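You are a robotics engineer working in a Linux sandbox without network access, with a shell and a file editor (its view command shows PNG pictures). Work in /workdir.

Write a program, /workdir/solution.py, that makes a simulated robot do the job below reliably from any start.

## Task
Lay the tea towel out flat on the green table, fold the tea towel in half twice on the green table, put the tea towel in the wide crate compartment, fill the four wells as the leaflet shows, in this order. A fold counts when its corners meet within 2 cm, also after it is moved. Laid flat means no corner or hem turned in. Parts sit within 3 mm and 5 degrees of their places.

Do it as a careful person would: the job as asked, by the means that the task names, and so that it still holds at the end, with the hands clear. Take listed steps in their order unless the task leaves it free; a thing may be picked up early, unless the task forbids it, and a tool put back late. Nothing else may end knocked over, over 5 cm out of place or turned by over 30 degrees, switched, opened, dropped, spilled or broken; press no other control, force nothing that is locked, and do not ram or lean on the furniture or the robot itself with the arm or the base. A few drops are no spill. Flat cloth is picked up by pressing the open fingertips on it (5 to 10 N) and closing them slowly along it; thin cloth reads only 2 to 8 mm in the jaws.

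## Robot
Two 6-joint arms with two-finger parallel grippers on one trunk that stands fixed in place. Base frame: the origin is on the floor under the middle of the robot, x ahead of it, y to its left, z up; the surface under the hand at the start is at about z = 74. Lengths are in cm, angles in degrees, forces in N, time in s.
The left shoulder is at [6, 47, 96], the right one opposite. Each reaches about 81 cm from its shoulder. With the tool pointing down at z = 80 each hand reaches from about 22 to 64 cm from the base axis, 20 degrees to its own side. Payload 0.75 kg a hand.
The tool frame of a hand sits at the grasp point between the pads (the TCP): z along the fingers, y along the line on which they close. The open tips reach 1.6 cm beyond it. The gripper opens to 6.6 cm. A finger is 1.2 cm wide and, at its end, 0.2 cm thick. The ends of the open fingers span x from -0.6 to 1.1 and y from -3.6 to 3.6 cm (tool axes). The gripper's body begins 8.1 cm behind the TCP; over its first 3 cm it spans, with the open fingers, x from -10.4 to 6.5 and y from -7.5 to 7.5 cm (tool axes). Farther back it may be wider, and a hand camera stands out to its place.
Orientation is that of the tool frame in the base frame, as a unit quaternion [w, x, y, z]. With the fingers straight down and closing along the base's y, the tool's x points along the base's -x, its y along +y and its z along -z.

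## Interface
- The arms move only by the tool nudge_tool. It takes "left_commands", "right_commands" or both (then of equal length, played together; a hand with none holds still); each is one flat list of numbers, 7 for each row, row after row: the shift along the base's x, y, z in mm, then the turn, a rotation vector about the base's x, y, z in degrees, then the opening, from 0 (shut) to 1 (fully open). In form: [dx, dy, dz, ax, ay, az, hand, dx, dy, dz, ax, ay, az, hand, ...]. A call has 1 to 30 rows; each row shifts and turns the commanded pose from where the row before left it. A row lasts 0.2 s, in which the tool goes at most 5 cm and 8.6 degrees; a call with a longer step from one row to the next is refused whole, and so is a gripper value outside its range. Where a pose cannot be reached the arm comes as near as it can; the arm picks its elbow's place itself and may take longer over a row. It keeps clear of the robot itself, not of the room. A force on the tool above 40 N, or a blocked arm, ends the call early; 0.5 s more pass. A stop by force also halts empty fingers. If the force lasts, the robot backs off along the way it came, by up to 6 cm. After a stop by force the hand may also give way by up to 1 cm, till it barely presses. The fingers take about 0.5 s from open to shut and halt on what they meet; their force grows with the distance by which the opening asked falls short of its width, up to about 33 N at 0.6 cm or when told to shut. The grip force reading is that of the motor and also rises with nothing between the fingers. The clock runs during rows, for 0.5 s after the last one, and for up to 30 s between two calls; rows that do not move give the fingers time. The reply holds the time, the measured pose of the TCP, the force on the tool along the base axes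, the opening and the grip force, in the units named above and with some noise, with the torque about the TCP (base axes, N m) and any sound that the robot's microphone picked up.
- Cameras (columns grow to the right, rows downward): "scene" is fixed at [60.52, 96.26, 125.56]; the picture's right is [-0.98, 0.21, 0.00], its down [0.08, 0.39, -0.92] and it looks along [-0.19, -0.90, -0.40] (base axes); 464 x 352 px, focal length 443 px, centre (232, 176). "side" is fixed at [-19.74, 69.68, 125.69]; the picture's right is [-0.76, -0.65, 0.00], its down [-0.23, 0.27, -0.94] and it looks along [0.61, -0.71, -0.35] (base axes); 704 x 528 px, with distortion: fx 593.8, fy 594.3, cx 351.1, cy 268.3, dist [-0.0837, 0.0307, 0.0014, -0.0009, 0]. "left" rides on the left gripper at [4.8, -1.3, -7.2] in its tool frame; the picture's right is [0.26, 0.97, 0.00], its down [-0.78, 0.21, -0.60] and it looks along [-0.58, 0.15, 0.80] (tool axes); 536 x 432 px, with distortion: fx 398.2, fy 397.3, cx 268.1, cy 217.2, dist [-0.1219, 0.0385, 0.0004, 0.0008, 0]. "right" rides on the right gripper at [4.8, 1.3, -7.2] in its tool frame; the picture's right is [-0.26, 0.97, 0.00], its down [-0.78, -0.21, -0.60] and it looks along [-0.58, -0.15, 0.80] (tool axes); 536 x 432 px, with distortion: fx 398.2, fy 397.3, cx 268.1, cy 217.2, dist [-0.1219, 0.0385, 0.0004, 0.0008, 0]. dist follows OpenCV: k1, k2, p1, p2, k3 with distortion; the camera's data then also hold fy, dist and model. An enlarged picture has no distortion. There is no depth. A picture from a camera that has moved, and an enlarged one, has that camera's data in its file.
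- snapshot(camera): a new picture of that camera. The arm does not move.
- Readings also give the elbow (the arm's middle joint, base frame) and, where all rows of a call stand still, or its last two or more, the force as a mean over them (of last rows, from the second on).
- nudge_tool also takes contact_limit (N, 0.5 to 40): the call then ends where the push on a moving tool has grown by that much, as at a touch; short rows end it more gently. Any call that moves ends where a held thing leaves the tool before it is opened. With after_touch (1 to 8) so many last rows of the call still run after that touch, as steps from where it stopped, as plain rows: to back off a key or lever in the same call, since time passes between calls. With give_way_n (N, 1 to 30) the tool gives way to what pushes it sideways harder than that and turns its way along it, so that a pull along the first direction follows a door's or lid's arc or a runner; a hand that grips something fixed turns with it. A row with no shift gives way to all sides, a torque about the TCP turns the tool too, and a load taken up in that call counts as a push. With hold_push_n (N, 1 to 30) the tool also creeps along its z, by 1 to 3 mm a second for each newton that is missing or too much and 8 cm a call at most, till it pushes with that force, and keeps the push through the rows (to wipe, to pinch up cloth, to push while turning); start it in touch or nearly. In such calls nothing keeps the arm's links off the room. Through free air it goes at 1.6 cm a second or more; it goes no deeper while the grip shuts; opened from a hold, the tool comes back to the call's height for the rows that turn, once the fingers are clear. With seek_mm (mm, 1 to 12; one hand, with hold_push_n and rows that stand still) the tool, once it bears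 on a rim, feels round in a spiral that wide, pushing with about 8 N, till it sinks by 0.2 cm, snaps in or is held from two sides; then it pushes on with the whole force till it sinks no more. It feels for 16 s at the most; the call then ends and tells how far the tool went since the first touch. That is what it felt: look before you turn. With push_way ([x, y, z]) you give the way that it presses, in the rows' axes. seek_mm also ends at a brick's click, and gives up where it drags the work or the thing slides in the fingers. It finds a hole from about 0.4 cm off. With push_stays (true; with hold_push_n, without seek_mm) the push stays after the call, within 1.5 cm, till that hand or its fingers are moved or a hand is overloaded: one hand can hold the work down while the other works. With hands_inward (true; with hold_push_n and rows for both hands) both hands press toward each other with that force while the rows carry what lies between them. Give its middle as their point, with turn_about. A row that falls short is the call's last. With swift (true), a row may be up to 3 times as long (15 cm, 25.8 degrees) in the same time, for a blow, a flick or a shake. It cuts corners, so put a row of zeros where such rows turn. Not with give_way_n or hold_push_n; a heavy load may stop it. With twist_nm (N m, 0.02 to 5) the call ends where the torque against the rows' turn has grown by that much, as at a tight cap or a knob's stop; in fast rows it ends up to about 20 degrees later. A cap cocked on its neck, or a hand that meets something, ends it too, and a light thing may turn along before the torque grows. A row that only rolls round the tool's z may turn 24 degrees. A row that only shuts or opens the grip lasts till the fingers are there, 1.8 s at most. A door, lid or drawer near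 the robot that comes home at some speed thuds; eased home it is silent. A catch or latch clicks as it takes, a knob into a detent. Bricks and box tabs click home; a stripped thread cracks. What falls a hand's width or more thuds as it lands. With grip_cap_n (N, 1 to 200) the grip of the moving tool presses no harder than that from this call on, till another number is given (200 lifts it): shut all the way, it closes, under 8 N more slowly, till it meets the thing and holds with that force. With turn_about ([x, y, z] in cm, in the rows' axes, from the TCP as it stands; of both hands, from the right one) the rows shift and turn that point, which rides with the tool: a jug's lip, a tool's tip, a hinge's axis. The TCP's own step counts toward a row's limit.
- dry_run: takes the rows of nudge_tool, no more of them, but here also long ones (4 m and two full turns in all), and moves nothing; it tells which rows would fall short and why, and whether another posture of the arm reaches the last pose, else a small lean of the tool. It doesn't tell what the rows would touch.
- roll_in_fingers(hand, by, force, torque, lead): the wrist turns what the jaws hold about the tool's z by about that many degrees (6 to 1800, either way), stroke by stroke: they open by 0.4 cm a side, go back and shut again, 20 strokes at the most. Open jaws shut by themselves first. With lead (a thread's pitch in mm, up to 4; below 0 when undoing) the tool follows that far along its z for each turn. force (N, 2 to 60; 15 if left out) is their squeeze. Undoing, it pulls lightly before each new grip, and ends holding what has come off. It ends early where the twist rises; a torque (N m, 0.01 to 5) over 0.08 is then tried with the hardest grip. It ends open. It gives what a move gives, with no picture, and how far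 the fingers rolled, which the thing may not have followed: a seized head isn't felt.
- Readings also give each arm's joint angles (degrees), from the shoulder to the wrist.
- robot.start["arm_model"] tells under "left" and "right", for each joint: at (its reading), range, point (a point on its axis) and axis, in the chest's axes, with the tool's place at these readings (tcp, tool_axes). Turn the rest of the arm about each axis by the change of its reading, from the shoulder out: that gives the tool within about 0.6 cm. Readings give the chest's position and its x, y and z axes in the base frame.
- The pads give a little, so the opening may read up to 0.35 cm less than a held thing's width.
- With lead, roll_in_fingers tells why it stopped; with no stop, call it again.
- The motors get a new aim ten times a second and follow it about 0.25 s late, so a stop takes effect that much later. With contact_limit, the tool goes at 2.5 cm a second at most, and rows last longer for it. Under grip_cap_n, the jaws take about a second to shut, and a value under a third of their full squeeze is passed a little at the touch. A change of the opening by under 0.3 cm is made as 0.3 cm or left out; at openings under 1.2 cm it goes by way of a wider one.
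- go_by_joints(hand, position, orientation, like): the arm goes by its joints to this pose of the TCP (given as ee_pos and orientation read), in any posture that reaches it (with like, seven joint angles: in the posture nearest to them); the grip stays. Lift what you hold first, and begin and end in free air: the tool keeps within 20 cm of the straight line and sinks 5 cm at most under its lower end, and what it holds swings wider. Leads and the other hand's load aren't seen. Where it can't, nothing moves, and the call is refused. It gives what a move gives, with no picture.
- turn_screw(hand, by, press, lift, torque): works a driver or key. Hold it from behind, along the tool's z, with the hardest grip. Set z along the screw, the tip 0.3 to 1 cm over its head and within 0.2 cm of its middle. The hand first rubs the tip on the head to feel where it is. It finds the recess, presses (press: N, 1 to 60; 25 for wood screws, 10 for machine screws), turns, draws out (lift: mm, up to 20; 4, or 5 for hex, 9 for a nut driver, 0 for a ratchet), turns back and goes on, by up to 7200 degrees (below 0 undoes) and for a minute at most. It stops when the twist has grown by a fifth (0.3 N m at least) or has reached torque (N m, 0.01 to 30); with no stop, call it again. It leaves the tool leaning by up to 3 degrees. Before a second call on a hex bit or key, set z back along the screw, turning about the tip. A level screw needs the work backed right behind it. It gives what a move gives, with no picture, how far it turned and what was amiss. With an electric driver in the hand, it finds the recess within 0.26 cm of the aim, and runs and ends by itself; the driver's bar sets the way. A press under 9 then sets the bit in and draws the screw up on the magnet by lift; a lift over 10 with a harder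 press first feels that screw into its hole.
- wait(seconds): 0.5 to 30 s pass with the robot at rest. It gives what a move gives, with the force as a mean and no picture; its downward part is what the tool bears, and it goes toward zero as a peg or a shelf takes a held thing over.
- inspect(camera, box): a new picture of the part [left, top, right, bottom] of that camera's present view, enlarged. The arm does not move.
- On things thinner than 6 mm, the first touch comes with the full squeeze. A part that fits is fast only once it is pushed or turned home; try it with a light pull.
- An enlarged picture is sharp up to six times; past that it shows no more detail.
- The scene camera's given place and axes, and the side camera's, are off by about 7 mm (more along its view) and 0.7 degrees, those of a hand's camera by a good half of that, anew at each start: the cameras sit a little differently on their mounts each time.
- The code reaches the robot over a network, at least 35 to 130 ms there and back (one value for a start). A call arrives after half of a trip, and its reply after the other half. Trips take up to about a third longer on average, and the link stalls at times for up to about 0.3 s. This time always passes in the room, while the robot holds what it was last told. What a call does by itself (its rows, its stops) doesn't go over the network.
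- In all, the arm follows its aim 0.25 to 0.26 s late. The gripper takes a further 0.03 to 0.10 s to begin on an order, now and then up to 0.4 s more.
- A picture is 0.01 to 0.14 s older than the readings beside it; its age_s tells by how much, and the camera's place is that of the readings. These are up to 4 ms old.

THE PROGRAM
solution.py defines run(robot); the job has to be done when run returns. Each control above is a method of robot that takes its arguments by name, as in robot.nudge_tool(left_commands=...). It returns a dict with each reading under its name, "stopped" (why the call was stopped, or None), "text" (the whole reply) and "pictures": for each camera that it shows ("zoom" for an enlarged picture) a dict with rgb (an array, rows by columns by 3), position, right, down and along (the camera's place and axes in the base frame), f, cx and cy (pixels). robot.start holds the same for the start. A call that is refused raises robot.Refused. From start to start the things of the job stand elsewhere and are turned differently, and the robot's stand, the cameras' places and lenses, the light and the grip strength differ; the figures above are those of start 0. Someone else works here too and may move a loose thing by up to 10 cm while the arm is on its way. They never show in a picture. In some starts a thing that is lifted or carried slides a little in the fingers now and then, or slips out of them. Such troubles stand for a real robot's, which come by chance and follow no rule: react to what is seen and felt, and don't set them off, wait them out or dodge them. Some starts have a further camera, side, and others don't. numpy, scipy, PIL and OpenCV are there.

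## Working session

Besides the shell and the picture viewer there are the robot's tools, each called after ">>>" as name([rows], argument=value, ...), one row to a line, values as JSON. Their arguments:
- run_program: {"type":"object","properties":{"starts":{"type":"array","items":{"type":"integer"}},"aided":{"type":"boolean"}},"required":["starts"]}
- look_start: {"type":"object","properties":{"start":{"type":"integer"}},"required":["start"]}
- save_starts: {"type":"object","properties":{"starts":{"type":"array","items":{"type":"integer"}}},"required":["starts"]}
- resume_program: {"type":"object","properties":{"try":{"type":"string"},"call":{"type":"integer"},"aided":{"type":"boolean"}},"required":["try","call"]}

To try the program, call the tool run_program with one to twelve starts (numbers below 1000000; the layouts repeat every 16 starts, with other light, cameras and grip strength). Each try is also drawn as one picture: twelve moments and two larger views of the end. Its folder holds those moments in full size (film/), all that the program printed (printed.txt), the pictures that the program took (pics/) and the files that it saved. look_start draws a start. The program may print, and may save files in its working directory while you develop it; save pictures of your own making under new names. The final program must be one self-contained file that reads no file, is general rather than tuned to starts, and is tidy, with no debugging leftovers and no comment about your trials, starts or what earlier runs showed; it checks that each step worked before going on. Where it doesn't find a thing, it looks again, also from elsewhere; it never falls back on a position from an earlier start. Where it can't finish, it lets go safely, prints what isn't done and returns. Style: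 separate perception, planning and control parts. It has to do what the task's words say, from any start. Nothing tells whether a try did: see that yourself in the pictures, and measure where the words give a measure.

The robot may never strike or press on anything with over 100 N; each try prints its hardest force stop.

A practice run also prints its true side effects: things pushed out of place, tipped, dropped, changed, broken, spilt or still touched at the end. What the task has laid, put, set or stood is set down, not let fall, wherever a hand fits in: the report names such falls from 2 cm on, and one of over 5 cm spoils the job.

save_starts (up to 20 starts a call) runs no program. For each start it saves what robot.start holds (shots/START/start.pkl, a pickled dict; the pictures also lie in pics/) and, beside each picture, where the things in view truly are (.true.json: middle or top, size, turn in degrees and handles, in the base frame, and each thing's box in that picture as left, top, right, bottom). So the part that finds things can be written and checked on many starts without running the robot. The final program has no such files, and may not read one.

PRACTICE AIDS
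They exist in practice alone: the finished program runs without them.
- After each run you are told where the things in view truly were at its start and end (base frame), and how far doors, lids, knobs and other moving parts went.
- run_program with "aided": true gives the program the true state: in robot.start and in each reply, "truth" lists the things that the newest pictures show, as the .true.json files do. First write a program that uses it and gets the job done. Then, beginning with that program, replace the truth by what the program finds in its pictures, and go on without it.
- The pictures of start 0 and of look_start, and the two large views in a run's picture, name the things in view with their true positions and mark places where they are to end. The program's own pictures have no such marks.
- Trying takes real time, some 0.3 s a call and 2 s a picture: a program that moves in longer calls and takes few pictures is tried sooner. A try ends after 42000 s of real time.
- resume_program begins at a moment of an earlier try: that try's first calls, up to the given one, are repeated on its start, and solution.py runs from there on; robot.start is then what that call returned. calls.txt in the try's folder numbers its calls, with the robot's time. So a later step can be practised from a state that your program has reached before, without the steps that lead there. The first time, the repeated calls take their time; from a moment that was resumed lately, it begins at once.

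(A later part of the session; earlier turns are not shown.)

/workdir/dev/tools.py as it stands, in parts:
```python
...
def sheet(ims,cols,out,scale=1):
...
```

>>> run_program(starts=[0,1,2,3,4,5,8,9,12,13,14,15], aided=true)

```text
start 0: the program ran to its end; ended at 68 s after 56 calls; force stops 0; side effects: none; picture: runs/005_start0/film.png
truly, at the start (base frame, cm): tea towel middle [50.5, -1.8, 75.9], its own corners [[42.8, 6.0, 74.1], [51.4, 5.0, 74.1], [61.1, 6.0, 74.1], [52.5, -19.1, 74.2]], 28% lying open; green table top [54.9, -14.0, 74.0], turned 90.0 degrees; wide crate compartment top [42.0, -40.5, 74.5], turned -90.0 degrees; candle tin middle [71.5, 28.7, 76.8], turned -127.0 degrees; wax melt bar middle [50.0, 11.7, 77.7], turned -149.0 degrees; blue matchbox middle [51.9, 35.8, 76.8], turned 110.0 degrees; small oil bottle middle [39.9, 23.8, 77.8], turned 53.0 degrees; gift crate middle [42.0, -44.0, 75.8], turned -90.0 degrees
truly, at the end (base frame, cm): tea towel middle [46.8, -12.6, 75.5], its own corners [[53.0, -14.9, 74.1], [65.5, -8.2, 74.1], [52.2, -16.5, 77.9], [28.3, -16.1, 75.4]], 33% lying open; green table top [54.9, -14.0, 74.0], turned 90.0 degrees; wide crate compartment top [42.0, -40.5, 74.5], turned -90.0 degrees; candle tin middle [71.5, 28.7, 76.8], turned -127.0 degrees; wax melt bar middle [49.9, 11.8, 77.7], turned -149.0 degrees; blue matchbox middle [51.9, 35.8, 76.8], turned 110.0 degrees; small oil bottle middle [39.9, 23.8, 77.8], turned 53.0 degrees

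start 1: the program ran to its end; ended at 62 s after 58 calls; force stops 0; side effects: none; picture: runs/005_start1/film.png
truly, at the start (base frame, cm): tea towel middle [45.1, -7.6, 75.8], its own corners [[36.3, -1.5, 74.1], [44.1, -1.4, 74.1], [51.6, 3.2, 74.1], [53.2, -23.7, 74.2]], 29% lying open; green table top [54.9, -19.0, 74.0], turned 90.0 degrees; wide crate compartment top [42.0, -45.5, 74.5], turned -90.0 degrees; candle tin middle [57.5, 0.9, 76.8], turned 67.0 degrees; wax melt bar middle [54.2, 16.1, 77.7], turned 75.0 degrees; blue matchbox middle [39.7, 16.6, 76.8], turned -89.0 degrees; small oil bottle middle [34.4, 24.8, 77.8], turned -76.0 degrees; gift crate middle [42.0, -49.0, 75.8], turned -90.0 degrees; leaflet middle [70.7, -44.4, 87.3], turned -80.0 degrees
truly, at the end (base frame, cm): tea towel middle [41.1, -0.6, 74.6], its own corners [[58.9, -14.9, 74.1], [51.8, 7.6, 74.1], [26.9, 15.4, 74.6], [29.5, -15.5, 74.3]], 70% lying open; green table top [54.9, -19.0, 74.0], turned 90.0 degrees; wide crate compartment top [42.0, -45.5, 74.5], turned -90.0 degrees; candle tin middle [57.5, 0.9, 76.8], turned 67.0 degrees; wax melt bar middle [54.2, 16.1, 77.7], turned 75.0 degrees; blue matchbox middle [39.7, 16.6, 76.8], turned -89.0 degrees; small oil bottle middle [34.4, 24.8, 77.8], turned -76.0 degrees

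start 2: the program ran to its end; ended at 74 s after 58 calls; force stops 0; side effects: none; picture: runs/005_start2/film.png
truly, at the start (base frame, cm): tea towel middle [40.2, 4.6, 76.0], its own corners [[38.1, 15.3, 74.1], [43.4, 9.9, 74.1], [56.4, 0.1, 76.7], [33.0, -10.7, 74.3]], 27% lying open; green table top [54.9, -4.0, 74.0], turned 90.0 degrees; wide crate compartment top [42.0, -30.5, 74.5], turned -90.0 degrees; candle tin middle [48.5, 20.3, 76.8], turned 151.0 degrees; wax melt bar middle [69.0, 23.9, 77.7], turned 103.0 degrees; blue matchbox middle [47.5, 49.8, 76.8], turned 152.0 degrees; small oil bottle middle [30.1, 22.2, 77.8], turned -166.0 degrees
truly, at the end (base frame, cm): tea towel middle [45.3, 13.1, 75.4], its own corners [[46.6, 6.8, 74.1], [56.3, 15.7, 74.1], [20.7, 15.4, 75.5], [48.8, 7.9, 75.9]], 27% lying open; green table top [54.9, -4.0, 74.0], turned 90.0 degrees; wide crate compartment top [42.0, -30.5, 74.5], turned -90.0 degrees; candle tin middle [48.5, 20.3, 76.8], turned 151.0 degrees; wax melt bar middle [69.0, 23.9, 77.7], turned 103.0 degrees; blue matchbox middle [47.5, 49.8, 76.8], turned 152.0 degrees; small oil bottle middle [30.1, 22.2, 77.8], turned -166.0 degrees; gift crate middle [42.0, -34.0, 75.8], turned -90.0 degrees

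start 3: the program ran to its end; ended at 74 s after 58 calls; force stops 0; side effects: none; picture: runs/005_start3/film.png
truly, at the start (base frame, cm): tea towel middle [43.0, 4.9, 75.8], its own corners [[34.0, 12.2, 74.1], [42.1, 11.3, 74.1], [55.5, 14.3, 74.1], [46.7, -12.0, 74.1]], 29% lying open; green table top [55.0, -4.0, 74.0], turned 90.0 degrees; wide crate compartment top [42.0, -30.5, 74.5], turned -90.0 degrees; candle tin middle [43.8, 35.1, 76.8], turned 0.0 degrees; wax melt bar middle [58.6, 25.3, 77.7], turned -157.0 degrees; blue matchbox middle [29.1, 26.2, 76.8], turned 148.0 degrees; small oil bottle middle [48.1, 42.6, 77.8], turned -111.0 degrees; gift crate middle [42.0, -34.0, 75.8], turned -90.0 degrees
truly, at the end (base frame, cm): tea towel middle [41.7, -1.3, 74.5], its own corners [[55.6, -15.5, 74.1], [56.3, 12.7, 74.1], [29.6, 15.4, 74.4], [27.9, -15.3, 74.3]], 72% lying open; green table top [55.0, -4.0, 74.0], turned 90.0 degrees; wide crate compartment top [42.0, -30.5, 74.5], turned -90.0 degrees; candle tin middle [43.8, 35.1, 76.8], turned 0.0 degrees; wax melt bar middle [58.6, 25.3, 77.7], turned -157.0 degrees; blue matchbox middle [29.1, 26.2, 76.8], turned 148.0 degrees; small oil bottle middle [48.1, 42.6, 77.8], turned -111.0 degrees; gift crate middle [42.0, -34.0, 75.8], turned -90.0 degrees

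start 4: the program ran to its end; ended at 24 s after 30 calls; force stops 0; side effects: none; picture: runs/005_start4/film.png
truly, at the start (base frame, cm): tea towel middle [43.8, -0.6, 75.9], its own corners [[40.7, 9.6, 74.1], [47.0, 5.1, 74.1], [60.6, -2.6, 74.1], [37.7, -12.9, 74.1]], 26% lying open; green table top [55.0, -14.0, 74.0], turned 90.0 degrees; wide crate compartment top [42.0, -40.5, 74.5], turned -90.0 degrees; candle tin middle [64.4, 16.4, 76.8], turned -4.0 degrees; wax melt bar middle [56.0, 16.8, 77.7], turned 164.0 degrees; blue matchbox middle [50.8, 38.8, 76.8], turned 65.0 degrees; small oil bottle middle [30.1, 7.4, 77.8], turned 166.0 degrees; gift crate middle [42.0, -44.0, 75.8], turned -90.0 degrees
truly, at the end (base frame, cm): tea towel middle [43.8, -0.6, 75.9], its own corners [[40.7, 9.6, 74.1], [47.0, 5.1, 74.1], [60.6, -2.6, 74.1], [37.7, -12.9, 74.1]], 26% lying open; green table top [55.0, -14.0, 74.0], turned 90.0 degrees; wide crate compartment top [42.0, -40.5, 74.5], turned -90.0 degrees; candle tin middle [64.4, 16.4, 76.8], turned -4.0 degrees; wax melt bar middle [56.0, 16.8, 77.7], turned 164.0 degrees; blue matchbox middle [50.8, 38.8, 76.8], turned 65.0 degrees; small oil bottle middle [30.1, 7.4, 77.8], turned 166.0 degrees; gift crate middle [42.0, -44.0, 75.8], turned -90.0 degrees; leaflet middle [71.5, -48.3, 87.3], turned -78.0 degrees

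start 5: the program ran to its end; ended at 70 s after 58 calls; force stops 0; side effects: none; picture: runs/005_start5/film.png
truly, at the start (base frame, cm): tea towel middle [46.6, 11.8, 75.9], its own corners [[38.0, 18.8, 74.1], [46.6, 19.0, 74.1], [59.8, 20.1, 76.7], [50.5, -5.8, 74.1]], 28% lying open; green table top [54.9, -4.0, 74.0], turned 90.0 degrees; wide crate compartment top [42.0, -30.5, 74.5], turned -90.0 degrees; candle tin middle [59.0, 48.4, 76.8], turned -82.0 degrees; wax melt bar middle [28.0, 35.3, 77.7], turned -161.0 degrees; blue matchbox middle [40.6, 21.9, 76.8], turned -156.0 degrees; small oil bottle middle [34.4, 40.6, 77.8], turned -174.0 degrees
truly, at the end (base frame, cm): tea towel middle [41.1, -0.1, 74.4], its own corners [[60.2, -14.2, 74.2], [53.9, 14.4, 74.1], [32.7, 14.7, 74.3], [28.2, -16.1, 74.2]], 74% lying open; green table top [54.9, -4.0, 74.0], turned 90.0 degrees; wide crate compartment top [42.0, -30.5, 74.5], turned -90.0 degrees; candle tin middle [59.0, 48.4, 76.8], turned -82.0 degrees; wax melt bar middle [28.0, 35.3, 77.7], turned -161.0 degrees; blue matchbox middle [40.6, 21.9, 76.8], turned -156.0 degrees; small oil bottle middle [34.4, 40.6, 77.8], turned -174.0 degrees; gift crate middle [42.0, -34.0, 75.8], turned -90.0 degrees

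start 8: the program ran to its end; ended at 27 s after 30 calls; force stops 0; side effects: none; picture: runs/005_start8/film.png
truly, at the start (base frame, cm): tea towel middle [48.6, -6.6, 75.7], its own corners [[40.3, 0.0, 74.1], [48.1, -0.4, 74.1], [61.2, 1.7, 76.7], [50.5, -23.9, 74.2]], 28% lying open; green table top [59.9, -19.0, 74.0], turned 90.0 degrees; wide crate compartment top [47.0, -45.5, 74.5], turned -90.0 degrees; candle tin middle [47.1, 8.4, 76.8], turned -145.0 degrees; wax melt bar middle [55.5, 18.0, 77.7], turned -61.0 degrees; blue matchbox middle [30.5, 5.1, 76.8], turned 28.0 degrees; small oil bottle middle [57.6, 25.7, 77.8], turned -166.0 degrees; gift crate middle [47.0, -49.0, 75.8], turned -90.0 degrees; leaflet middle [78.4, -52.2, 87.3], turned -88.0 degrees
truly, at the end (base frame, cm): tea towel middle [48.6, -6.6, 75.7], its own corners [[40.3, 0.0, 74.1], [48.1, -0.4, 74.1], [61.2, 1.7, 76.7], [50.5, -23.9, 74.2]], 28% lying open; green table top [59.9, -19.0, 74.0], turned 90.0 degrees; wide crate compartment top [47.0, -45.5, 74.5], turned -90.0 degrees; candle tin middle [47.1, 8.4, 76.8], turned -145.0 degrees; wax melt bar middle [55.5, 18.0, 77.7], turned -61.0 degrees; blue matchbox middle [30.5, 5.1, 76.8], turned 28.0 degrees; small oil bottle middle [57.6, 25.7, 77.8], turned -166.0 degrees; gift crate middle [47.0, -49.0, 75.8], turned -90.0 degrees

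start 9: the program ran to its end; ended at 24 s after 30 calls; force stops 0; side effects: none; picture: runs/005_start9/film.png
truly, at the start (base frame, cm): tea towel middle [44.6, -1.0, 75.9], its own corners [[40.7, 9.1, 74.1], [46.8, 5.4, 74.1], [59.8, 1.9, 74.1], [38.5, -13.9, 74.1]], 25% lying open; green table top [54.9, -14.0, 74.0], turned 90.0 degrees; wide crate compartment top [42.0, -40.5, 74.5], turned -90.0 degrees; candle tin middle [51.6, 21.7, 76.8], turned -177.0 degrees; wax melt bar middle [44.8, 36.0, 77.7], turned 108.0 degrees; blue matchbox middle [31.3, 6.9, 76.8], turned 66.0 degrees; small oil bottle middle [27.1, 30.3, 77.8], turned 178.0 degrees
truly, at the end (base frame, cm): tea towel middle [44.6, -1.0, 75.9], its own corners [[40.7, 9.1, 74.1], [46.8, 5.4, 74.1], [59.8, 1.9, 74.1], [38.5, -13.9, 74.1]], 25% lying open; green table top [54.9, -14.0, 74.0], turned 90.0 degrees; wide crate compartment top [42.0, -40.5, 74.5], turned -90.0 degrees; candle tin middle [51.6, 21.7, 76.8], turned -177.0 degrees; wax melt bar middle [44.8, 36.0, 77.7], turned 108.0 degrees; blue matchbox middle [31.3, 6.9, 76.8], turned 66.0 degrees; small oil bottle middle [27.1, 30.3, 77.8], turned 178.0 degrees; gift crate middle [42.0, -44.0, 75.8], turned -90.0 degrees; leaflet middle [71.6, -34.4, 87.3], turned -88.0 degrees

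start 12: the program ran to its end; ended at 69 s after 58 calls; force stops 0; side effects: none; picture: runs/005_start12/film.png
truly, at the start (base frame, cm): tea towel middle [47.1, 2.9, 76.0], its own corners [[37.9, 11.3, 74.1], [46.4, 8.8, 74.1], [58.3, 9.3, 77.7], [50.7, -13.8, 74.1]], 24% lying open; green table top [55.0, -14.0, 74.0], turned 90.0 degrees; wide crate compartment top [42.0, -40.5, 74.5], turned -90.0 degrees; candle tin middle [54.6, 25.7, 76.8], turned -87.0 degrees; wax melt bar middle [31.8, 29.4, 77.7], turned 97.0 degrees; blue matchbox middle [45.3, 36.6, 76.8], turned 84.0 degrees; small oil bottle middle [40.1, 17.3, 77.8], turned -174.0 degrees; gift crate middle [42.0, -44.0, 75.8], turned -90.0 degrees
truly, at the end (base frame, cm): tea towel middle [46.4, -10.9, 75.5], its own corners [[57.4, -16.3, 74.9], [53.8, -3.1, 74.1], [54.2, -12.5, 78.1], [27.1, -13.8, 76.2]], 29% lying open; green table top [55.0, -14.0, 74.0], turned 90.0 degrees; wide crate compartment top [42.0, -40.5, 74.5], turned -90.0 degrees; candle tin middle [54.6, 25.7, 76.8], turned -87.0 degrees; wax melt bar middle [31.8, 29.4, 77.7], turned 97.0 degrees; blue matchbox middle [45.3, 36.6, 76.8], turned 84.0 degrees; small oil bottle middle [40.1, 17.3, 77.8], turned -174.0 degrees

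start 13: the program ran to its end; ended at 24 s after 30 calls; force stops 0; side effects: none; picture: runs/005_start13/film.png
truly, at the start (base frame, cm): tea towel middle [49.9, -14.3, 75.9], its own corners [[42.2, -5.7, 74.1], [50.3, -7.8, 74.1], [63.3, -6.8, 74.2], [51.3, -31.2, 74.2]], 29% lying open; green table top [59.9, -19.0, 74.0], turned 90.0 degrees; wide crate compartment top [47.0, -45.5, 74.5], turned -90.0 degrees; candle tin middle [60.8, 4.1, 76.8], turned 57.0 degrees; wax melt bar middle [50.7, 18.4, 77.7], turned 163.0 degrees; blue matchbox middle [30.3, 14.5, 76.8], turned 159.0 degrees; small oil bottle middle [43.6, 35.8, 77.8], turned 35.0 degrees; gift crate middle [47.0, -49.0, 75.8], turned -90.0 degrees
truly, at the end (base frame, cm): tea towel middle [49.9, -14.3, 75.9], its own corners [[42.2, -5.7, 74.1], [50.3, -7.8, 74.1], [63.3, -6.8, 74.2], [51.3, -31.2, 74.2]], 29% lying open; green table top [59.9, -19.0, 74.0], turned 90.0 degrees; wide crate compartment top [47.0, -45.5, 74.5], turned -90.0 degrees; candle tin middle [60.8, 4.1, 76.8], turned 57.0 degrees; wax melt bar middle [50.7, 18.4, 77.7], turned 163.0 degrees; blue matchbox middle [30.3, 14.5, 76.8], turned 159.0 degrees; small oil bottle middle [43.6, 35.8, 77.8], turned 35.0 degrees; gift crate middle [47.0, -49.0, 75.8], turned -90.0 degrees

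start 14: the program ran to its end; ended at 26 s after 30 calls; force stops 0; side effects: none; picture: runs/005_start14/film.png
truly, at the start (base frame, cm): tea towel middle [46.5, -15.2, 76.1], its own corners [[42.3, -4.9, 74.1], [49.4, -10.0, 74.1], [59.2, -13.0, 76.9], [40.0, -28.4, 74.2]], 25% lying open; green table top [55.0, -24.0, 74.0], turned 90.0 degrees; wide crate compartment top [42.0, -50.5, 74.5], turned -90.0 degrees; candle tin middle [41.5, 27.8, 76.8], turned 133.0 degrees; wax melt bar middle [37.9, 5.7, 77.7], turned -30.0 degrees; blue matchbox middle [49.1, 9.1, 76.8], turned -135.0 degrees; small oil bottle middle [28.9, 15.4, 77.8], turned -178.0 degrees; gift crate middle [42.0, -54.0, 75.8], turned -90.0 degrees
truly, at the end (base frame, cm): tea towel middle [46.5, -15.2, 76.1], its own corners [[42.3, -4.9, 74.1], [49.4, -10.0, 74.1], [59.2, -13.0, 76.9], [40.0, -28.4, 74.2]], 25% lying open; green table top [55.0, -24.0, 74.0], turned 90.0 degrees; wide crate compartment top [42.0, -50.5, 74.5], turned -90.0 degrees; candle tin middle [41.5, 27.8, 76.8], turned 133.0 degrees; wax melt bar middle [37.9, 5.7, 77.7], turned -30.0 degrees; blue matchbox middle [49.1, 9.1, 76.8], turned -135.0 degrees; small oil bottle middle [28.9, 15.4, 77.8], turned -178.0 degrees; gift crate middle [42.0, -54.0, 75.8], turned -90.0 degrees; leaflet middle [67.7, -57.9, 87.3], turned -89.0 degrees

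start 15: the program ran to its end; ended at 69 s after 58 calls; force stops 0; side effects: none; picture: runs/005_start15/film.png
truly, at the start (base frame, cm): tea towel middle [45.0, -0.8, 76.0], its own corners [[33.0, 2.9, 74.1], [43.7, 3.4, 74.1], [57.9, 8.6, 76.3], [47.9, -17.4, 74.1]], 29% lying open; green table top [54.9, -14.0, 74.0], turned 90.0 degrees; wide crate compartment top [42.0, -40.5, 74.5], turned -90.0 degrees; candle tin middle [54.8, 38.6, 76.8], turned -136.0 degrees; wax melt bar middle [32.0, 26.9, 77.7], turned 94.0 degrees; blue matchbox middle [32.5, 8.1, 76.8], turned -162.0 degrees; small oil bottle middle [50.0, 15.7, 77.8], turned -163.0 degrees; gift crate middle [42.0, -44.0, 75.8], turned -90.0 degrees
truly, at the end (base frame, cm): tea towel middle [39.3, -0.3, 75.0], its own corners [[59.6, -16.2, 74.1], [57.3, 12.3, 74.1], [29.7, 13.3, 76.4], [30.0, -13.9, 74.3]], 71% lying open; green table top [54.9, -14.0, 74.0], turned 90.0 degrees; wide crate compartment top [42.0, -40.5, 74.5], turned -90.0 degrees; candle tin middle [54.8, 38.6, 76.8], turned -136.0 degrees; wax melt bar middle [32.0, 26.9, 77.7], turned 94.0 degrees; blue matchbox middle [28.7, 7.7, 76.8], turned -162.0 degrees; small oil bottle middle [50.0, 15.7, 77.8], turned -163.0 degrees
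```

```bash
cd /workdir; ls runs; cat runs/*5_start3/dev.txt | tail -n +21 | cut -c1-330; grep -h -A1 calib runs/005*/dev.txt | grep calib | cut -c1-270
```

```text
002_start0
003_start3
004_start0
004_start11
004_start3
005_start0
005_start1
005_start12
005_start13
005_start14
005_start15
005_start2
005_start3
005_start4
005_start5
005_start8
005_start9
[19 18s]  r [ 44.38 -32.04 102.64] err [-0.02 -0.06 -0.22] [-0.  -0.1 -0.2] F [-9.4 -5.  -2.5] op 6.6 0.1
[22 20s] NOTE nudge_tool ['head pan, tilt: [-4.8, 53.3]']
[22 20s]  l [ 32.61  10.53 105.03] err [ 0.08  0.13 -0.26] [ 0.2  0.  -0.1] F [ 4.9 -9.3  2. ] op 6.6 0.0
[22 20s]  r [ 35.03 -40.39  91.91] err [ 0.04  0.12 -0.29] [-0.3  0.1  0.2] F [ 6.1  3.2 -0.5] op 6.6 0.1
[25 22s] NOTE nudge_tool ['head pan, tilt: [-4.8, 53.3]']
[25 22s]  l [ 20.26  -1.55 105.36] err [-0.15 -0.09 -0.37] [ 0.1 -0.1  0.1] F [ 3.  -9.9  2.4] op 6.6 0.0
[25 22s]  r [ 38.61 -36.8   97.43] err [ 0.04 -0.02 -0.19] [-0.1  0.1 -0. ] F [ 5.6  1.6 -0.2] op 6.6 0.0
[28 25s] NOTE nudge_tool ['head pan, tilt: [-4.8, 53.3]']
[28 25s]  l [ 37.07   4.39 102.57] err [-0.08  0.13  0.01] [ 0.3 -0.1  0.2] F [-0.1 -0.6  3.1] op 6.6 0.0
[28 25s]  r [ 38.14 -40.86 103.91] err [0.01 0.08 0.08] [-0.4 -0.2  0.1] F [-2.2  2.  -4.1] op 6.6 0.1
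[30 25s] calib 4442 0.6965330932012607 2.464587525 [-1.31 -0.15  0.32  1.89  1.81  1.25 -0.55 -0.45 -0.04  0.16  0.09 -0.66 -0.03 -0.06 -0.06] [ 0.99  0.2  -0.28 -1.12 -1.05 -0.92  0.03  0.42  0.01 -0.11 -0.28  0.51  0.06 -0.03  0.02]
[30 25s] {'left': Pose(p=array([53.35, 12.5 , 75.6 ]), R=array([[-1.,  0.,  0.],
       [ 0.,  1.,  0.],
       [ 0.,  0., -1.]])), 'right': Pose(p=array([46.31, -9.07, 75.6 ]), R=array([[-1.,  0.,  0.],
       [ 0.,  1.,  0.],
       [ 0.,  0., -1.]]))}
[31 31s] NOTE nudge_tool ['head pan, tilt: [-4.8, 53.3]']
[31 31s] above l [53.54 12.3  87.82] err [ 0.19 -0.19  0.22] [-0.5 -0.5 -0.1] F [-14.5  10.8  -1.3] op 4.0 0.0
[31 31s] above r [46.19 -9.27 87.45] err [-0.12 -0.2  -0.15] [0.6 0.2 0.2] F [-10.5  -9.1  -0.8] op 4.0 0.0
[32 33s] NOTE nudge_tool ['head pan, tilt: [-4.8, 53.3]']
[32 33s] near l [53.45 12.41 78.62] err [ 0.1  -0.08  0.02] [ 0.  -0.   0.3] F [-3.3  2.   3. ] op 4.0 0.1
[32 33s] near r [46.32 -9.25 78.58] err [ 0.01 -0.18 -0.02] [ 0.2  0.3 -0.3] F [-1.4 -1.5  2.8] op 4.0 0.0
[33 34s] NOTE nudge_tool ['head pan, tilt: [-4.8, 53.3]']
[34 35s] NOTE nudge_tool ['head pan, tilt: [-4.8, 53.3]']
[35 36s] NOTE nudge_tool ['head pan, tilt: [-4.8, 53.3]']
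[35 36s] settled l [53.41 12.44 78.82] err [ 0.05 -0.05  0.22] [-0.1 -0.1 -0.2] F [-0.2  0.4 -3.8] op 4.0 0.1
[35 36s] settled r [46.29 -9.06 78.68] err [-0.02  0.01  0.08] [ 0.  -0.1  0.1] F [ 0.1 -0.7 -4.4] op 4.0 0.1
[38 38s] NOTE nudge_tool ['head pan, tilt: [-4.8, 53.3]']
[38 38s] dz 0.6 l [53.33 12.58 76.63] err [-0.02  0.08  0.43] [-0.1 -0.  -0. ] F [-11.7  10.    2.2] op 4.0 0.1
[38 38s] dz 0.6 r [46.41 -8.9  76.79] err [0.1  0.16 0.59] [ 0.6 -0.5  0.3] F [-1.8 -1.3  2.2] op 4.0 0.1
[39 39s] NOTE nudge_tool ['head pan, tilt: [-4.8, 53.3]']
[39 39s] dz 0.3 l [53.36 12.56 76.53] err [0.01 0.06 0.63] [-0.2 -0.1  0.1] F [-6.5  4.   2.8] op 4.0 0.1
[39 39s] dz 0.3 r [46.31 -9.   76.41] err [-0.    0.07  0.51] [ 0.3 -0.2  0.3] F [-4.1 -3.   2.5] op 4.0 0.0
[40 40s] NOTE nudge_tool ['head pan, tilt: [-4.8, 53.3]']
[40 40s] dz 0.0 l [53.4  12.53 76.27] err [0.05 0.03 0.67] [-0.2 -0.2  0.1] F [-3.5  2.5  2.3] op 4.0 0.0
[40 40s] dz 0.0 r [46.31 -9.   76.02] err [-0.    0.07  0.42] [ 0.3 -0.2  0.4] F [-3.6 -3.2  2.7] op 4.0 0.0
[41 41s] NOTE nudge_tool ['head pan, tilt: [-4.8, 53.3]']
[41 41s] dz -0.3 l [53.46 12.49 76.07] err [ 0.11 -0.01  0.77] [-0.4 -0.3  0.1] F [-0.6  1.3  2. ] op 4.0 0.0
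[41 41s] dz -0.3 r [46.29 -8.88 75.83] err [-0.02  0.19  0.53] [ 0.5 -0.4  0.5] F [-1.7 -1.5  3.1] op 4.0 0.1
[42 42s] NOTE nudge_tool ['head pan, tilt: [-4.8, 53.3]']
[42 42s] dz -0.6 l [53.4  12.53 75.66] err [0.05 0.03 0.66] [-0.2 -0.2  0.1] F [-6.5  5.   3.2] op 4.0 0.1
[42 42s] dz -0.6 r [46.31 -8.86 75.73] err [0.   0.21 0.73] [ 0.6 -0.5  0.5] F [1.3 1.1 4.5] op 4.0 0.3
[43 56s] NOTE nudge_tool ['head pan, tilt: [-4.8, 53.3]']
[43 56s] shut l [53.55 12.55 75.66] err [0.2  0.05 0.66] [-0.4 -0.4  0.4] F [ 9.6 -6.9  3.5] op 0.16 25.3
[43 56s] shut r [46.28 -8.8  75.68] err [-0.03  0.27  0.68] [ 0.5 -0.6  0.6] F [ 0.3 -0.7  5.5] op 0.2 25.0
[46 58s] NOTE nudge_tool ['head pan, tilt: [-4.8, 53.3]']
[46 58s] up l [53.51 12.58 80.82] err [0.16 0.08 0.22] [-0.1  0.1  0.4] F [ 1.4 -1.8 -4.6] op 0.16 25.3
[46 58s] up r [46.3  -8.92 80.61] err [-0.01  0.15  0.01] [ 0.3 -0.3  0.5] F [-0.2 -0.3 -6. ] op 0.2 24.8
[48 61s] NOTE nudge_tool ['head pan, tilt: [-4.8, 53.3]']
[48 61s] up l [ 48.02  12.84 100.3 ] err [ 0.02 -0.16  0.3 ] [-0.2  0.3 -0.2] F [ 7.5 -7.1  0. ] op 0.16 25.4
[48 61s] up r [ 47.86 -12.65 100.16] err [-0.14  0.35  0.16] [-0.1  0.3  0.5] F [ 6.7  7.1 -0.3] op 0.2 25.4
[50 61s] {'name': 'tea towel', 'centre': [44.6, 2.2, 83.8], 'corners': [[32.9, 9.4, 76.0], [42.3, -11.7, 84.7], [51.4, -12.0, 100.4], [50.8, 11.3, 100.9]], 'top_z': 101.9, 'own_corners': [[32.9, 9.4, 76.0], [42.0, 11.4, 74.1], [49.8, 11.9, 101.9], [49.9, -13.1, 98.2]], 'lies_open': 0.31}
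[51 64s] NOTE nudge_tool ['head pan, tilt: [-4.8, 53.3]']
[51 64s] up l [ 55.79  12.7  122.48] err [-0.21 -0.3   0.48] [-0.3  0.4 -0.4] F [-5.9  4.6 -0.3] op 0.16 25.3
[51 64s] up r [ 56.05 -13.13 122.33] err [ 0.05 -0.13  0.33] [0.4 0.3 0.6] F [-6.8 -4.  -1.3] op 0.2 25.1
[53 64s] {'name': 'tea towel', 'centre': [58.3, -1.8, 102.5], 'corners': [[56.1, 12.5, 120.4], [58.0, -15.5, 80.8], [62.1, -13.0, 87.4], [58.4, 12.1, 83.3]], 'top_z': 125.1, 'own_corners': [[58.0, -15.5, 80.8], [57.7, 12.1, 80.3], [56.2, 11.8, 124.7], [58.9, -13.2, 122.0]], 'lies_open': 0.12}
[54 69s] NOTE nudge_tool ['head pan, tilt: [-4.8, 53.3]']
[54 69s] laid l [26.98 12.69 78.47] err [-0.02 -0.31  0.47] [-0.6 -0.2 -0.2] F [-3.2  5.9  1.6] op 0.16 24.9
[54 69s] laid r [ 26.94 -12.85  78.52] err [-0.06  0.15  0.52] [ 0.7 -0.2  0.3] F [-3.9 -6.   2. ] op 0.2 25.2
[55 71s] NOTE nudge_tool ['head pan, tilt: [-4.8, 53.3]']
[56 74s] NOTE nudge_tool ['head pan, tilt: [-4.8, 53.3]']
[58 74s] {'name': 'tea towel', 'centre': [41.7, -1.3, 74.5], 'corners': [[25.2, 15.6, 74.1], [25.2, -15.9, 74.7], [59.4, -12.7, 74.3], [56.3, 12.7, 74.1]], 'top_z': 78.2, 'own_corners': [[55.6, -15.5, 74.1], [56.3, 12.7, 74.1], [29.6, 15.4, 74.4], [27.9, -15.3, 74.3]], 'lies_open': 0.72}
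[30 26s] calib 3853 0.7396833636127693 2.6659752869999997 [-0.94 -0.22 -0.02  3.56  0.78  0.06  0.05 -0.09 -0.02  0.01  0.15  0.17  0.14 -0.14 -0.03] [ 0.09  0.18 -0.2  -0.74  1.64  1.71 -0.01 -0.11 -0.01  0.16  0.47 -0.25  0.05 -0.04 -0.08]
[30 25s] calib 3169 0.6711896497317766 2.4779181230000003 [ 0.3   0.26 -0.15  0.39 -1.02  3.03 -0.09 -0.19 -0.01  0.02 -0.46 -0.34  0.05 -0.04 -0.17] [ 0.54  0.51 -0.13 -3.06  0.29 -1.76  0.18 -0.23 -0.08 -0.21  0.35 -0.06  0.08  0.02 -0.07]
[30 24s] calib 4455 0.7248035914702582 2.8538439679999996 [ 0.31  0.37 -0.07  0.66 -2.44 -2.28  0.03  0.18  0.06 -0.06 -0.1  -0.21 -0.07 -0.03 -0.05] [ 0.13  0.17  0.08 -2.45  0.5   2.38  0.01 -0.44  0.03  0.08  0.17 -0.46 -0.11 -0.05 -0.08]
[30 24s] calib 3983 0.6942003514938488 2.52966128 [-0.07  0.43 -0.36  0.02  0.56  1.98  0.05  0.3  -0.02 -0.31 -0.11  0.57 -0.09  0.01  0.15] [ 0.39  0.22 -0.02 -1.1  -0.03  2.2   0.26 -0.1   0.06  0.58  0.   -0.48 -0.04 -0.02 -0.07]
[30 26s] calib 3112 0.6632390745501285 2.526477364 [ 1.45  0.33  0.17 -3.07 -2.58  1.46  0.2  -0.31  0.03 -0.16 -0.52  0.07  0.14 -0.01  0.02] [-0.31  0.   -0.47 -0.08  1.31 -4.92 -0.12  0.27 -0.09 -0.23 -0.12  0.59  0.06  0.05 -0.03]
[30 26s] calib 4807 0.6952361140004161 2.915063483 [ 0.27  0.28  0.02 -1.55 -2.42 -0.79  0.25  0.08  0.05 -0.03 -0.23  0.02  0.06 -0.01 -0.08] [ 1.23  0.48 -0.62 -3.03 -2.69 -3.54 -0.14 -0.07 -0.11  0.21  0.26  0.04 -0.08 -0.03 -0.11]
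[30 25s] calib 3662 0.7132714363735664 2.504750668 [ 0.72  0.11 -0.28 -1.29  0.27  0.85 -0.07 -0.01 -0.06  0.1   0.36 -0.24 -0.04  0.03 -0.01] [-0.32 -0.03  0.09  0.08  0.99  3.16 -0.2  -0.33  0.03  0.28  0.34 -0.37  0.02 -0.02  0.01]
[30 25s] calib 4442 0.6965330932012607 2.464587525 [-1.31 -0.15  0.32  1.89  1.81  1.25 -0.55 -0.45 -0.04  0.16  0.09 -0.66 -0.03 -0.06 -0.06] [ 0.99  0.2  -0.28 -1.12 -1.05 -0.92  0.03  0.42  0.01 -0.11 -0.28  0.51  0.06 -0.03  0.02]
[30 24s] calib 3269 0.7173447537473233 2.4462353489999997 [ 0.07  0.35 -0.32 -1.9   2.2  -0.79  0.15  0.41 -0.01  0.17  0.2   0.01  0.02  0.01  0.02] [ 1.82  0.05 -0.14 -3.48 -0.98 -1.65 -0.24 -0.04 -0.02  0.04 -0.09 -0.2  -0.09  0.05 -0.05]
[30 25s] calib 3722 0.7401934443847394 2.560611099 [ 0.71 -0.   -0.22 -1.11 -2.4  -2.53 -0.27 -0.28  0.06 -0.26 -0.08 -0.07 -0.1  -0.08  0.02] [-0.26  0.09 -0.59 -0.18 -0.2  -2.13  0.3   0.03 -0.06  0.54  0.3  -0.21 -0.12 -0.11 -0.12]
[30 26s] calib 3489 0.6701060475781027 2.357043493 [-0.36  0.3  -0.15  0.01  0.77 -4.53  0.13 -0.04  0.12 -0.39 -0.14  0.32  0.07  0.02  0.11] [ 0.6   0.08  0.24 -0.59 -1.35  2.31  0.04 -0.28  0.04  0.    0.06  0.05  0.12 -0.01 -0.08]
[30 24s] calib 4008 0.7327844311377245 2.563618419 [ 0.69  0.09  0.11 -1.6  -1.52 -0.29 -0.17 -0.03 -0.03  0.19  0.24 -0.06 -0.02  0.05 -0.01] [-0.72 -0.    0.2   1.44 -0.71  0.97 -0.27 -0.17  0.03  0.1  -0.09 -0.16  0.06  0.11  0.07]
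```

```bash
cd /workdir; for s in 0 1 2 5 12 15; do echo == $s; grep -E "dz -0.6|shut|\] up " runs/005_start$s/dev.txt | head -6 | cut -c1-130; done; cd dev; python3 -c "
from tools import *
ims=[]
for s in (3,5):
    f=sorted(glob.glob(f'../runs/005_start{s}/pics/*.png'))[-11:]
    ims+=[np.asarray(Image.open(f[i]).convert('RGB').resize((536,420))) for i in (0,2,3,7,8,9)]
sheet(ims,4,'a.png',0.72)"
```

```text
== 0
[40 42s] dz -0.6 l [58.96  4.16 75.89] err [ 0.53 -0.08  0.57] [ 0.1 -1.  -0.2] F [-8.6  9.1  7.6] op 4.0 0.0
[40 42s] dz -0.6 r [ 52.36 -16.02  75.66] err [-0.04  0.1   0.66] [ 0.1 -0.3  0.3] F [-6.3 -3.4  9.9] op 4.0 0.3
[41 50s] shut l [59.    3.94 76.01] err [ 0.57 -0.3   0.69] [-0.6 -1.  -0.2] F [-4.   4.5  5.8] op 0.0 26.1
[41 50s] shut r [ 52.57 -16.08  75.66] err [0.17 0.04 0.66] [ 0.3 -0.5  0.5] F [-6.4 -4.2  7.5] op 0.2 32.8
[44 52s] up l [58.43  4.49 79.53] err [-0.    0.25 -1.39] [ 1.   0.8 -0.2] F [ 5.5 -6.9 -5.2] op 0.0 25.7
[44 52s] up r [ 52.37 -16.21  79.75] err [-0.04 -0.09 -0.85] [-0.4  0.6  0.5] F [-0.4 -0.7 -6. ] op 0.2 33.6
== 1
[42 41s] dz -0.6 l [50.93  0.23 75.73] err [ 0.43 -0.31  0.44] [-0.6 -0.5  0. ] F [-9.6 11.2  6. ] op 4.0 0.1
[42 41s] dz -0.6 r [ 52.38 -20.87  75.59] err [0.27 0.15 0.59] [ 0.3 -0.8  0.1] F [-0.1 -0.8  1.8] op 4.0 0.1
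[43 46s] shut l [51.15  0.06 75.79] err [0. 0. 0.] [0. 0. 0.] F [ 10.4 -12.3   0.6] op 0.4 0.7
[43 46s] shut r [ 52.25 -20.91  75.36] err [0. 0. 0.] [0. 0. 0.] F [3.7 2.  0.2] op 0.4 0.1
[46 47s] up l [50.16  1.12 80.32] err [-0.33  0.58 -0.57] [ 1.3  1.1 -0.1] F [-0.7  1.9 -3.1] op 0.15 32.9
[46 47s] up r [ 52.24 -20.96  80.73] err [0.13 0.06 0.13] [ 0.1 -0.5  0.1] F [ 0.7  0.1 -4.7] op 0.19 33.4
== 2
[42 42s] dz -0.6 l [54.05  0.66 76.09] err [ 0.49 -0.24  0.75] [-1.1 -0.8  0.3] F [-9.1 11.3  7.3] op 4.0 0.0
[42 42s] dz -0.6 r [34.68 -7.72 75.78] err [0.15 0.27 0.78] [ 0.8 -0.6 -0.6] F [-4.2 -6.7  5.8] op 4.0 0.1
[43 58s] shut l [54.28  0.64 76.1 ] err [ 0.72 -0.25  0.76] [-1.  -0.9  0.4] F [-7.   8.5  6.8] op 0.19 10.7
[43 58s] shut r [34.78 -7.72 75.74] err [0.25 0.27 0.74] [ 0.7 -0.5 -1. ] F [-1.8 -3.5  6.8] op 0.0 25.4
[46 59s] up l [53.66  1.31 79.93] err [ 0.1   0.41 -1.01] [0.6 0.5 0.3] F [ 11.  -13.7  -3.8] op 0.19 10.6
[46 59s] up r [34.74 -7.73 80.91] err [0.21 0.26 0.31] [ 0.5 -0.3 -1. ] F [ 0.5 -1.  -4.2] op 0.0 26.0
== 5
[42 44s] dz -0.6 l [57.7  18.5  75.93] err [ 0.19 -0.01  0.93] [-0.2 -0.5 -0.4] F [-8.8  4.7 10.8] op 3.98 0.1
[42 44s] dz -0.6 r [50.67 -2.71 76.1 ] err [0.18 0.05 0.87] [ 0.1 -0.6  0.2] F [-7.4 -7.9  7.3] op 4.0 0.4
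[43 53s] shut l [57.61 18.   75.88] err [ 0.1  -0.5   0.88] [-0.6 -0.9 -0.7] F [-1.2  0.6  9.2] op 0.18 11.7
[43 53s] shut r [50.87 -2.65 76.06] err [0.38 0.1  0.83] [ 0.5 -1.1  0.3] F [5.6 7.1 6.4] op 0.24 12.0
[46 54s] up l [57.11 18.35 79.83] err [-0.4  -0.15 -0.77] [ 0.2  0.8 -0.8] F [-0.4  0.1 -4.8] op 0.18 11.5
[46 54s] up r [50.54 -2.83 80.46] err [ 0.05 -0.08 -0.37] [-0.4  0.3  0.3] F [ 5.   5.5 -4.6] op 0.24 12.1
== 12
[42 43s] dz -0.6 l [56.41  7.86 75.66] err [0.16 0.07 0.4 ] [-0.4 -0.2  0.3] F [-3.8  2.5  6.3] op 4.0 0.0
[42 43s] dz -0.6 r [ 50.3  -10.64  75.78] err [-0.02  0.23  0.78] [ 0.2 -0.1  0. ] F [-8.2 -8.1 11. ] op 3.98 0.0
[43 52s] shut l [56.54  7.88 75.67] err [0.29 0.1  0.41] [-0.6 -0.4  0.5] F [-7.1  6.2  4.7] op 0.0 25.7
[43 52s] shut r [ 50.38 -10.44  75.73] err [0.06 0.43 0.73] [ 0.4 -0.2  0. ] F [-2.2 -1.3 10.3] op 0.27 9.2
[46 53s] up l [56.23  8.12 79.97] err [-0.02  0.34 -0.89] [0.2 0.6 0.5] F [ 0.  -0.9 -5.7] op 0.0 25.8
[46 53s] up r [ 50.23 -10.78  80.23] err [-0.09  0.09 -0.37] [-0.4  0.4 -0. ] F [ 9.2  8.8 -2.9] op 0.24 7.7
== 15
[42 44s] dz -0.6 l [56.17  6.62 75.72] err [ 0.24 -0.18  0.43] [-0.5 -0.3  0. ] F [-11.4  11.    4.7] op 4.0 0.0
[42 44s] dz -0.6 r [ 47.84 -14.21  75.64] err [0.21 0.23 0.64] [ 0.2 -0.4  0.1] F [-7.  -5.4 12. ] op 3.98 0.0
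[43 51s] shut l [56.36  6.52 75.65] err [ 0.43 -0.28  0.37] [-0.7 -0.6  0.4] F [-1.7  1.7  3.4] op 0.17 31.9
[43 51s] shut r [ 47.91 -14.    75.68] err [0.27 0.44 0.68] [ 0.4 -0.6  0.2] F [ 0.8  1.6 11.4] op 0.17 31.7
[46 53s] up l [55.9   7.   80.01] err [-0.03  0.2  -0.88] [0.6 0.9 0.1] F [-0.5 -0.7 -4.6] op 0.17 31.4
[46 53s] up r [ 47.5  -14.32  79.81] err [-0.13  0.12 -0.79] [-0.6  0.7  0.2] F [-0.2  1.3 -5.4] op 0.15 31.7
```

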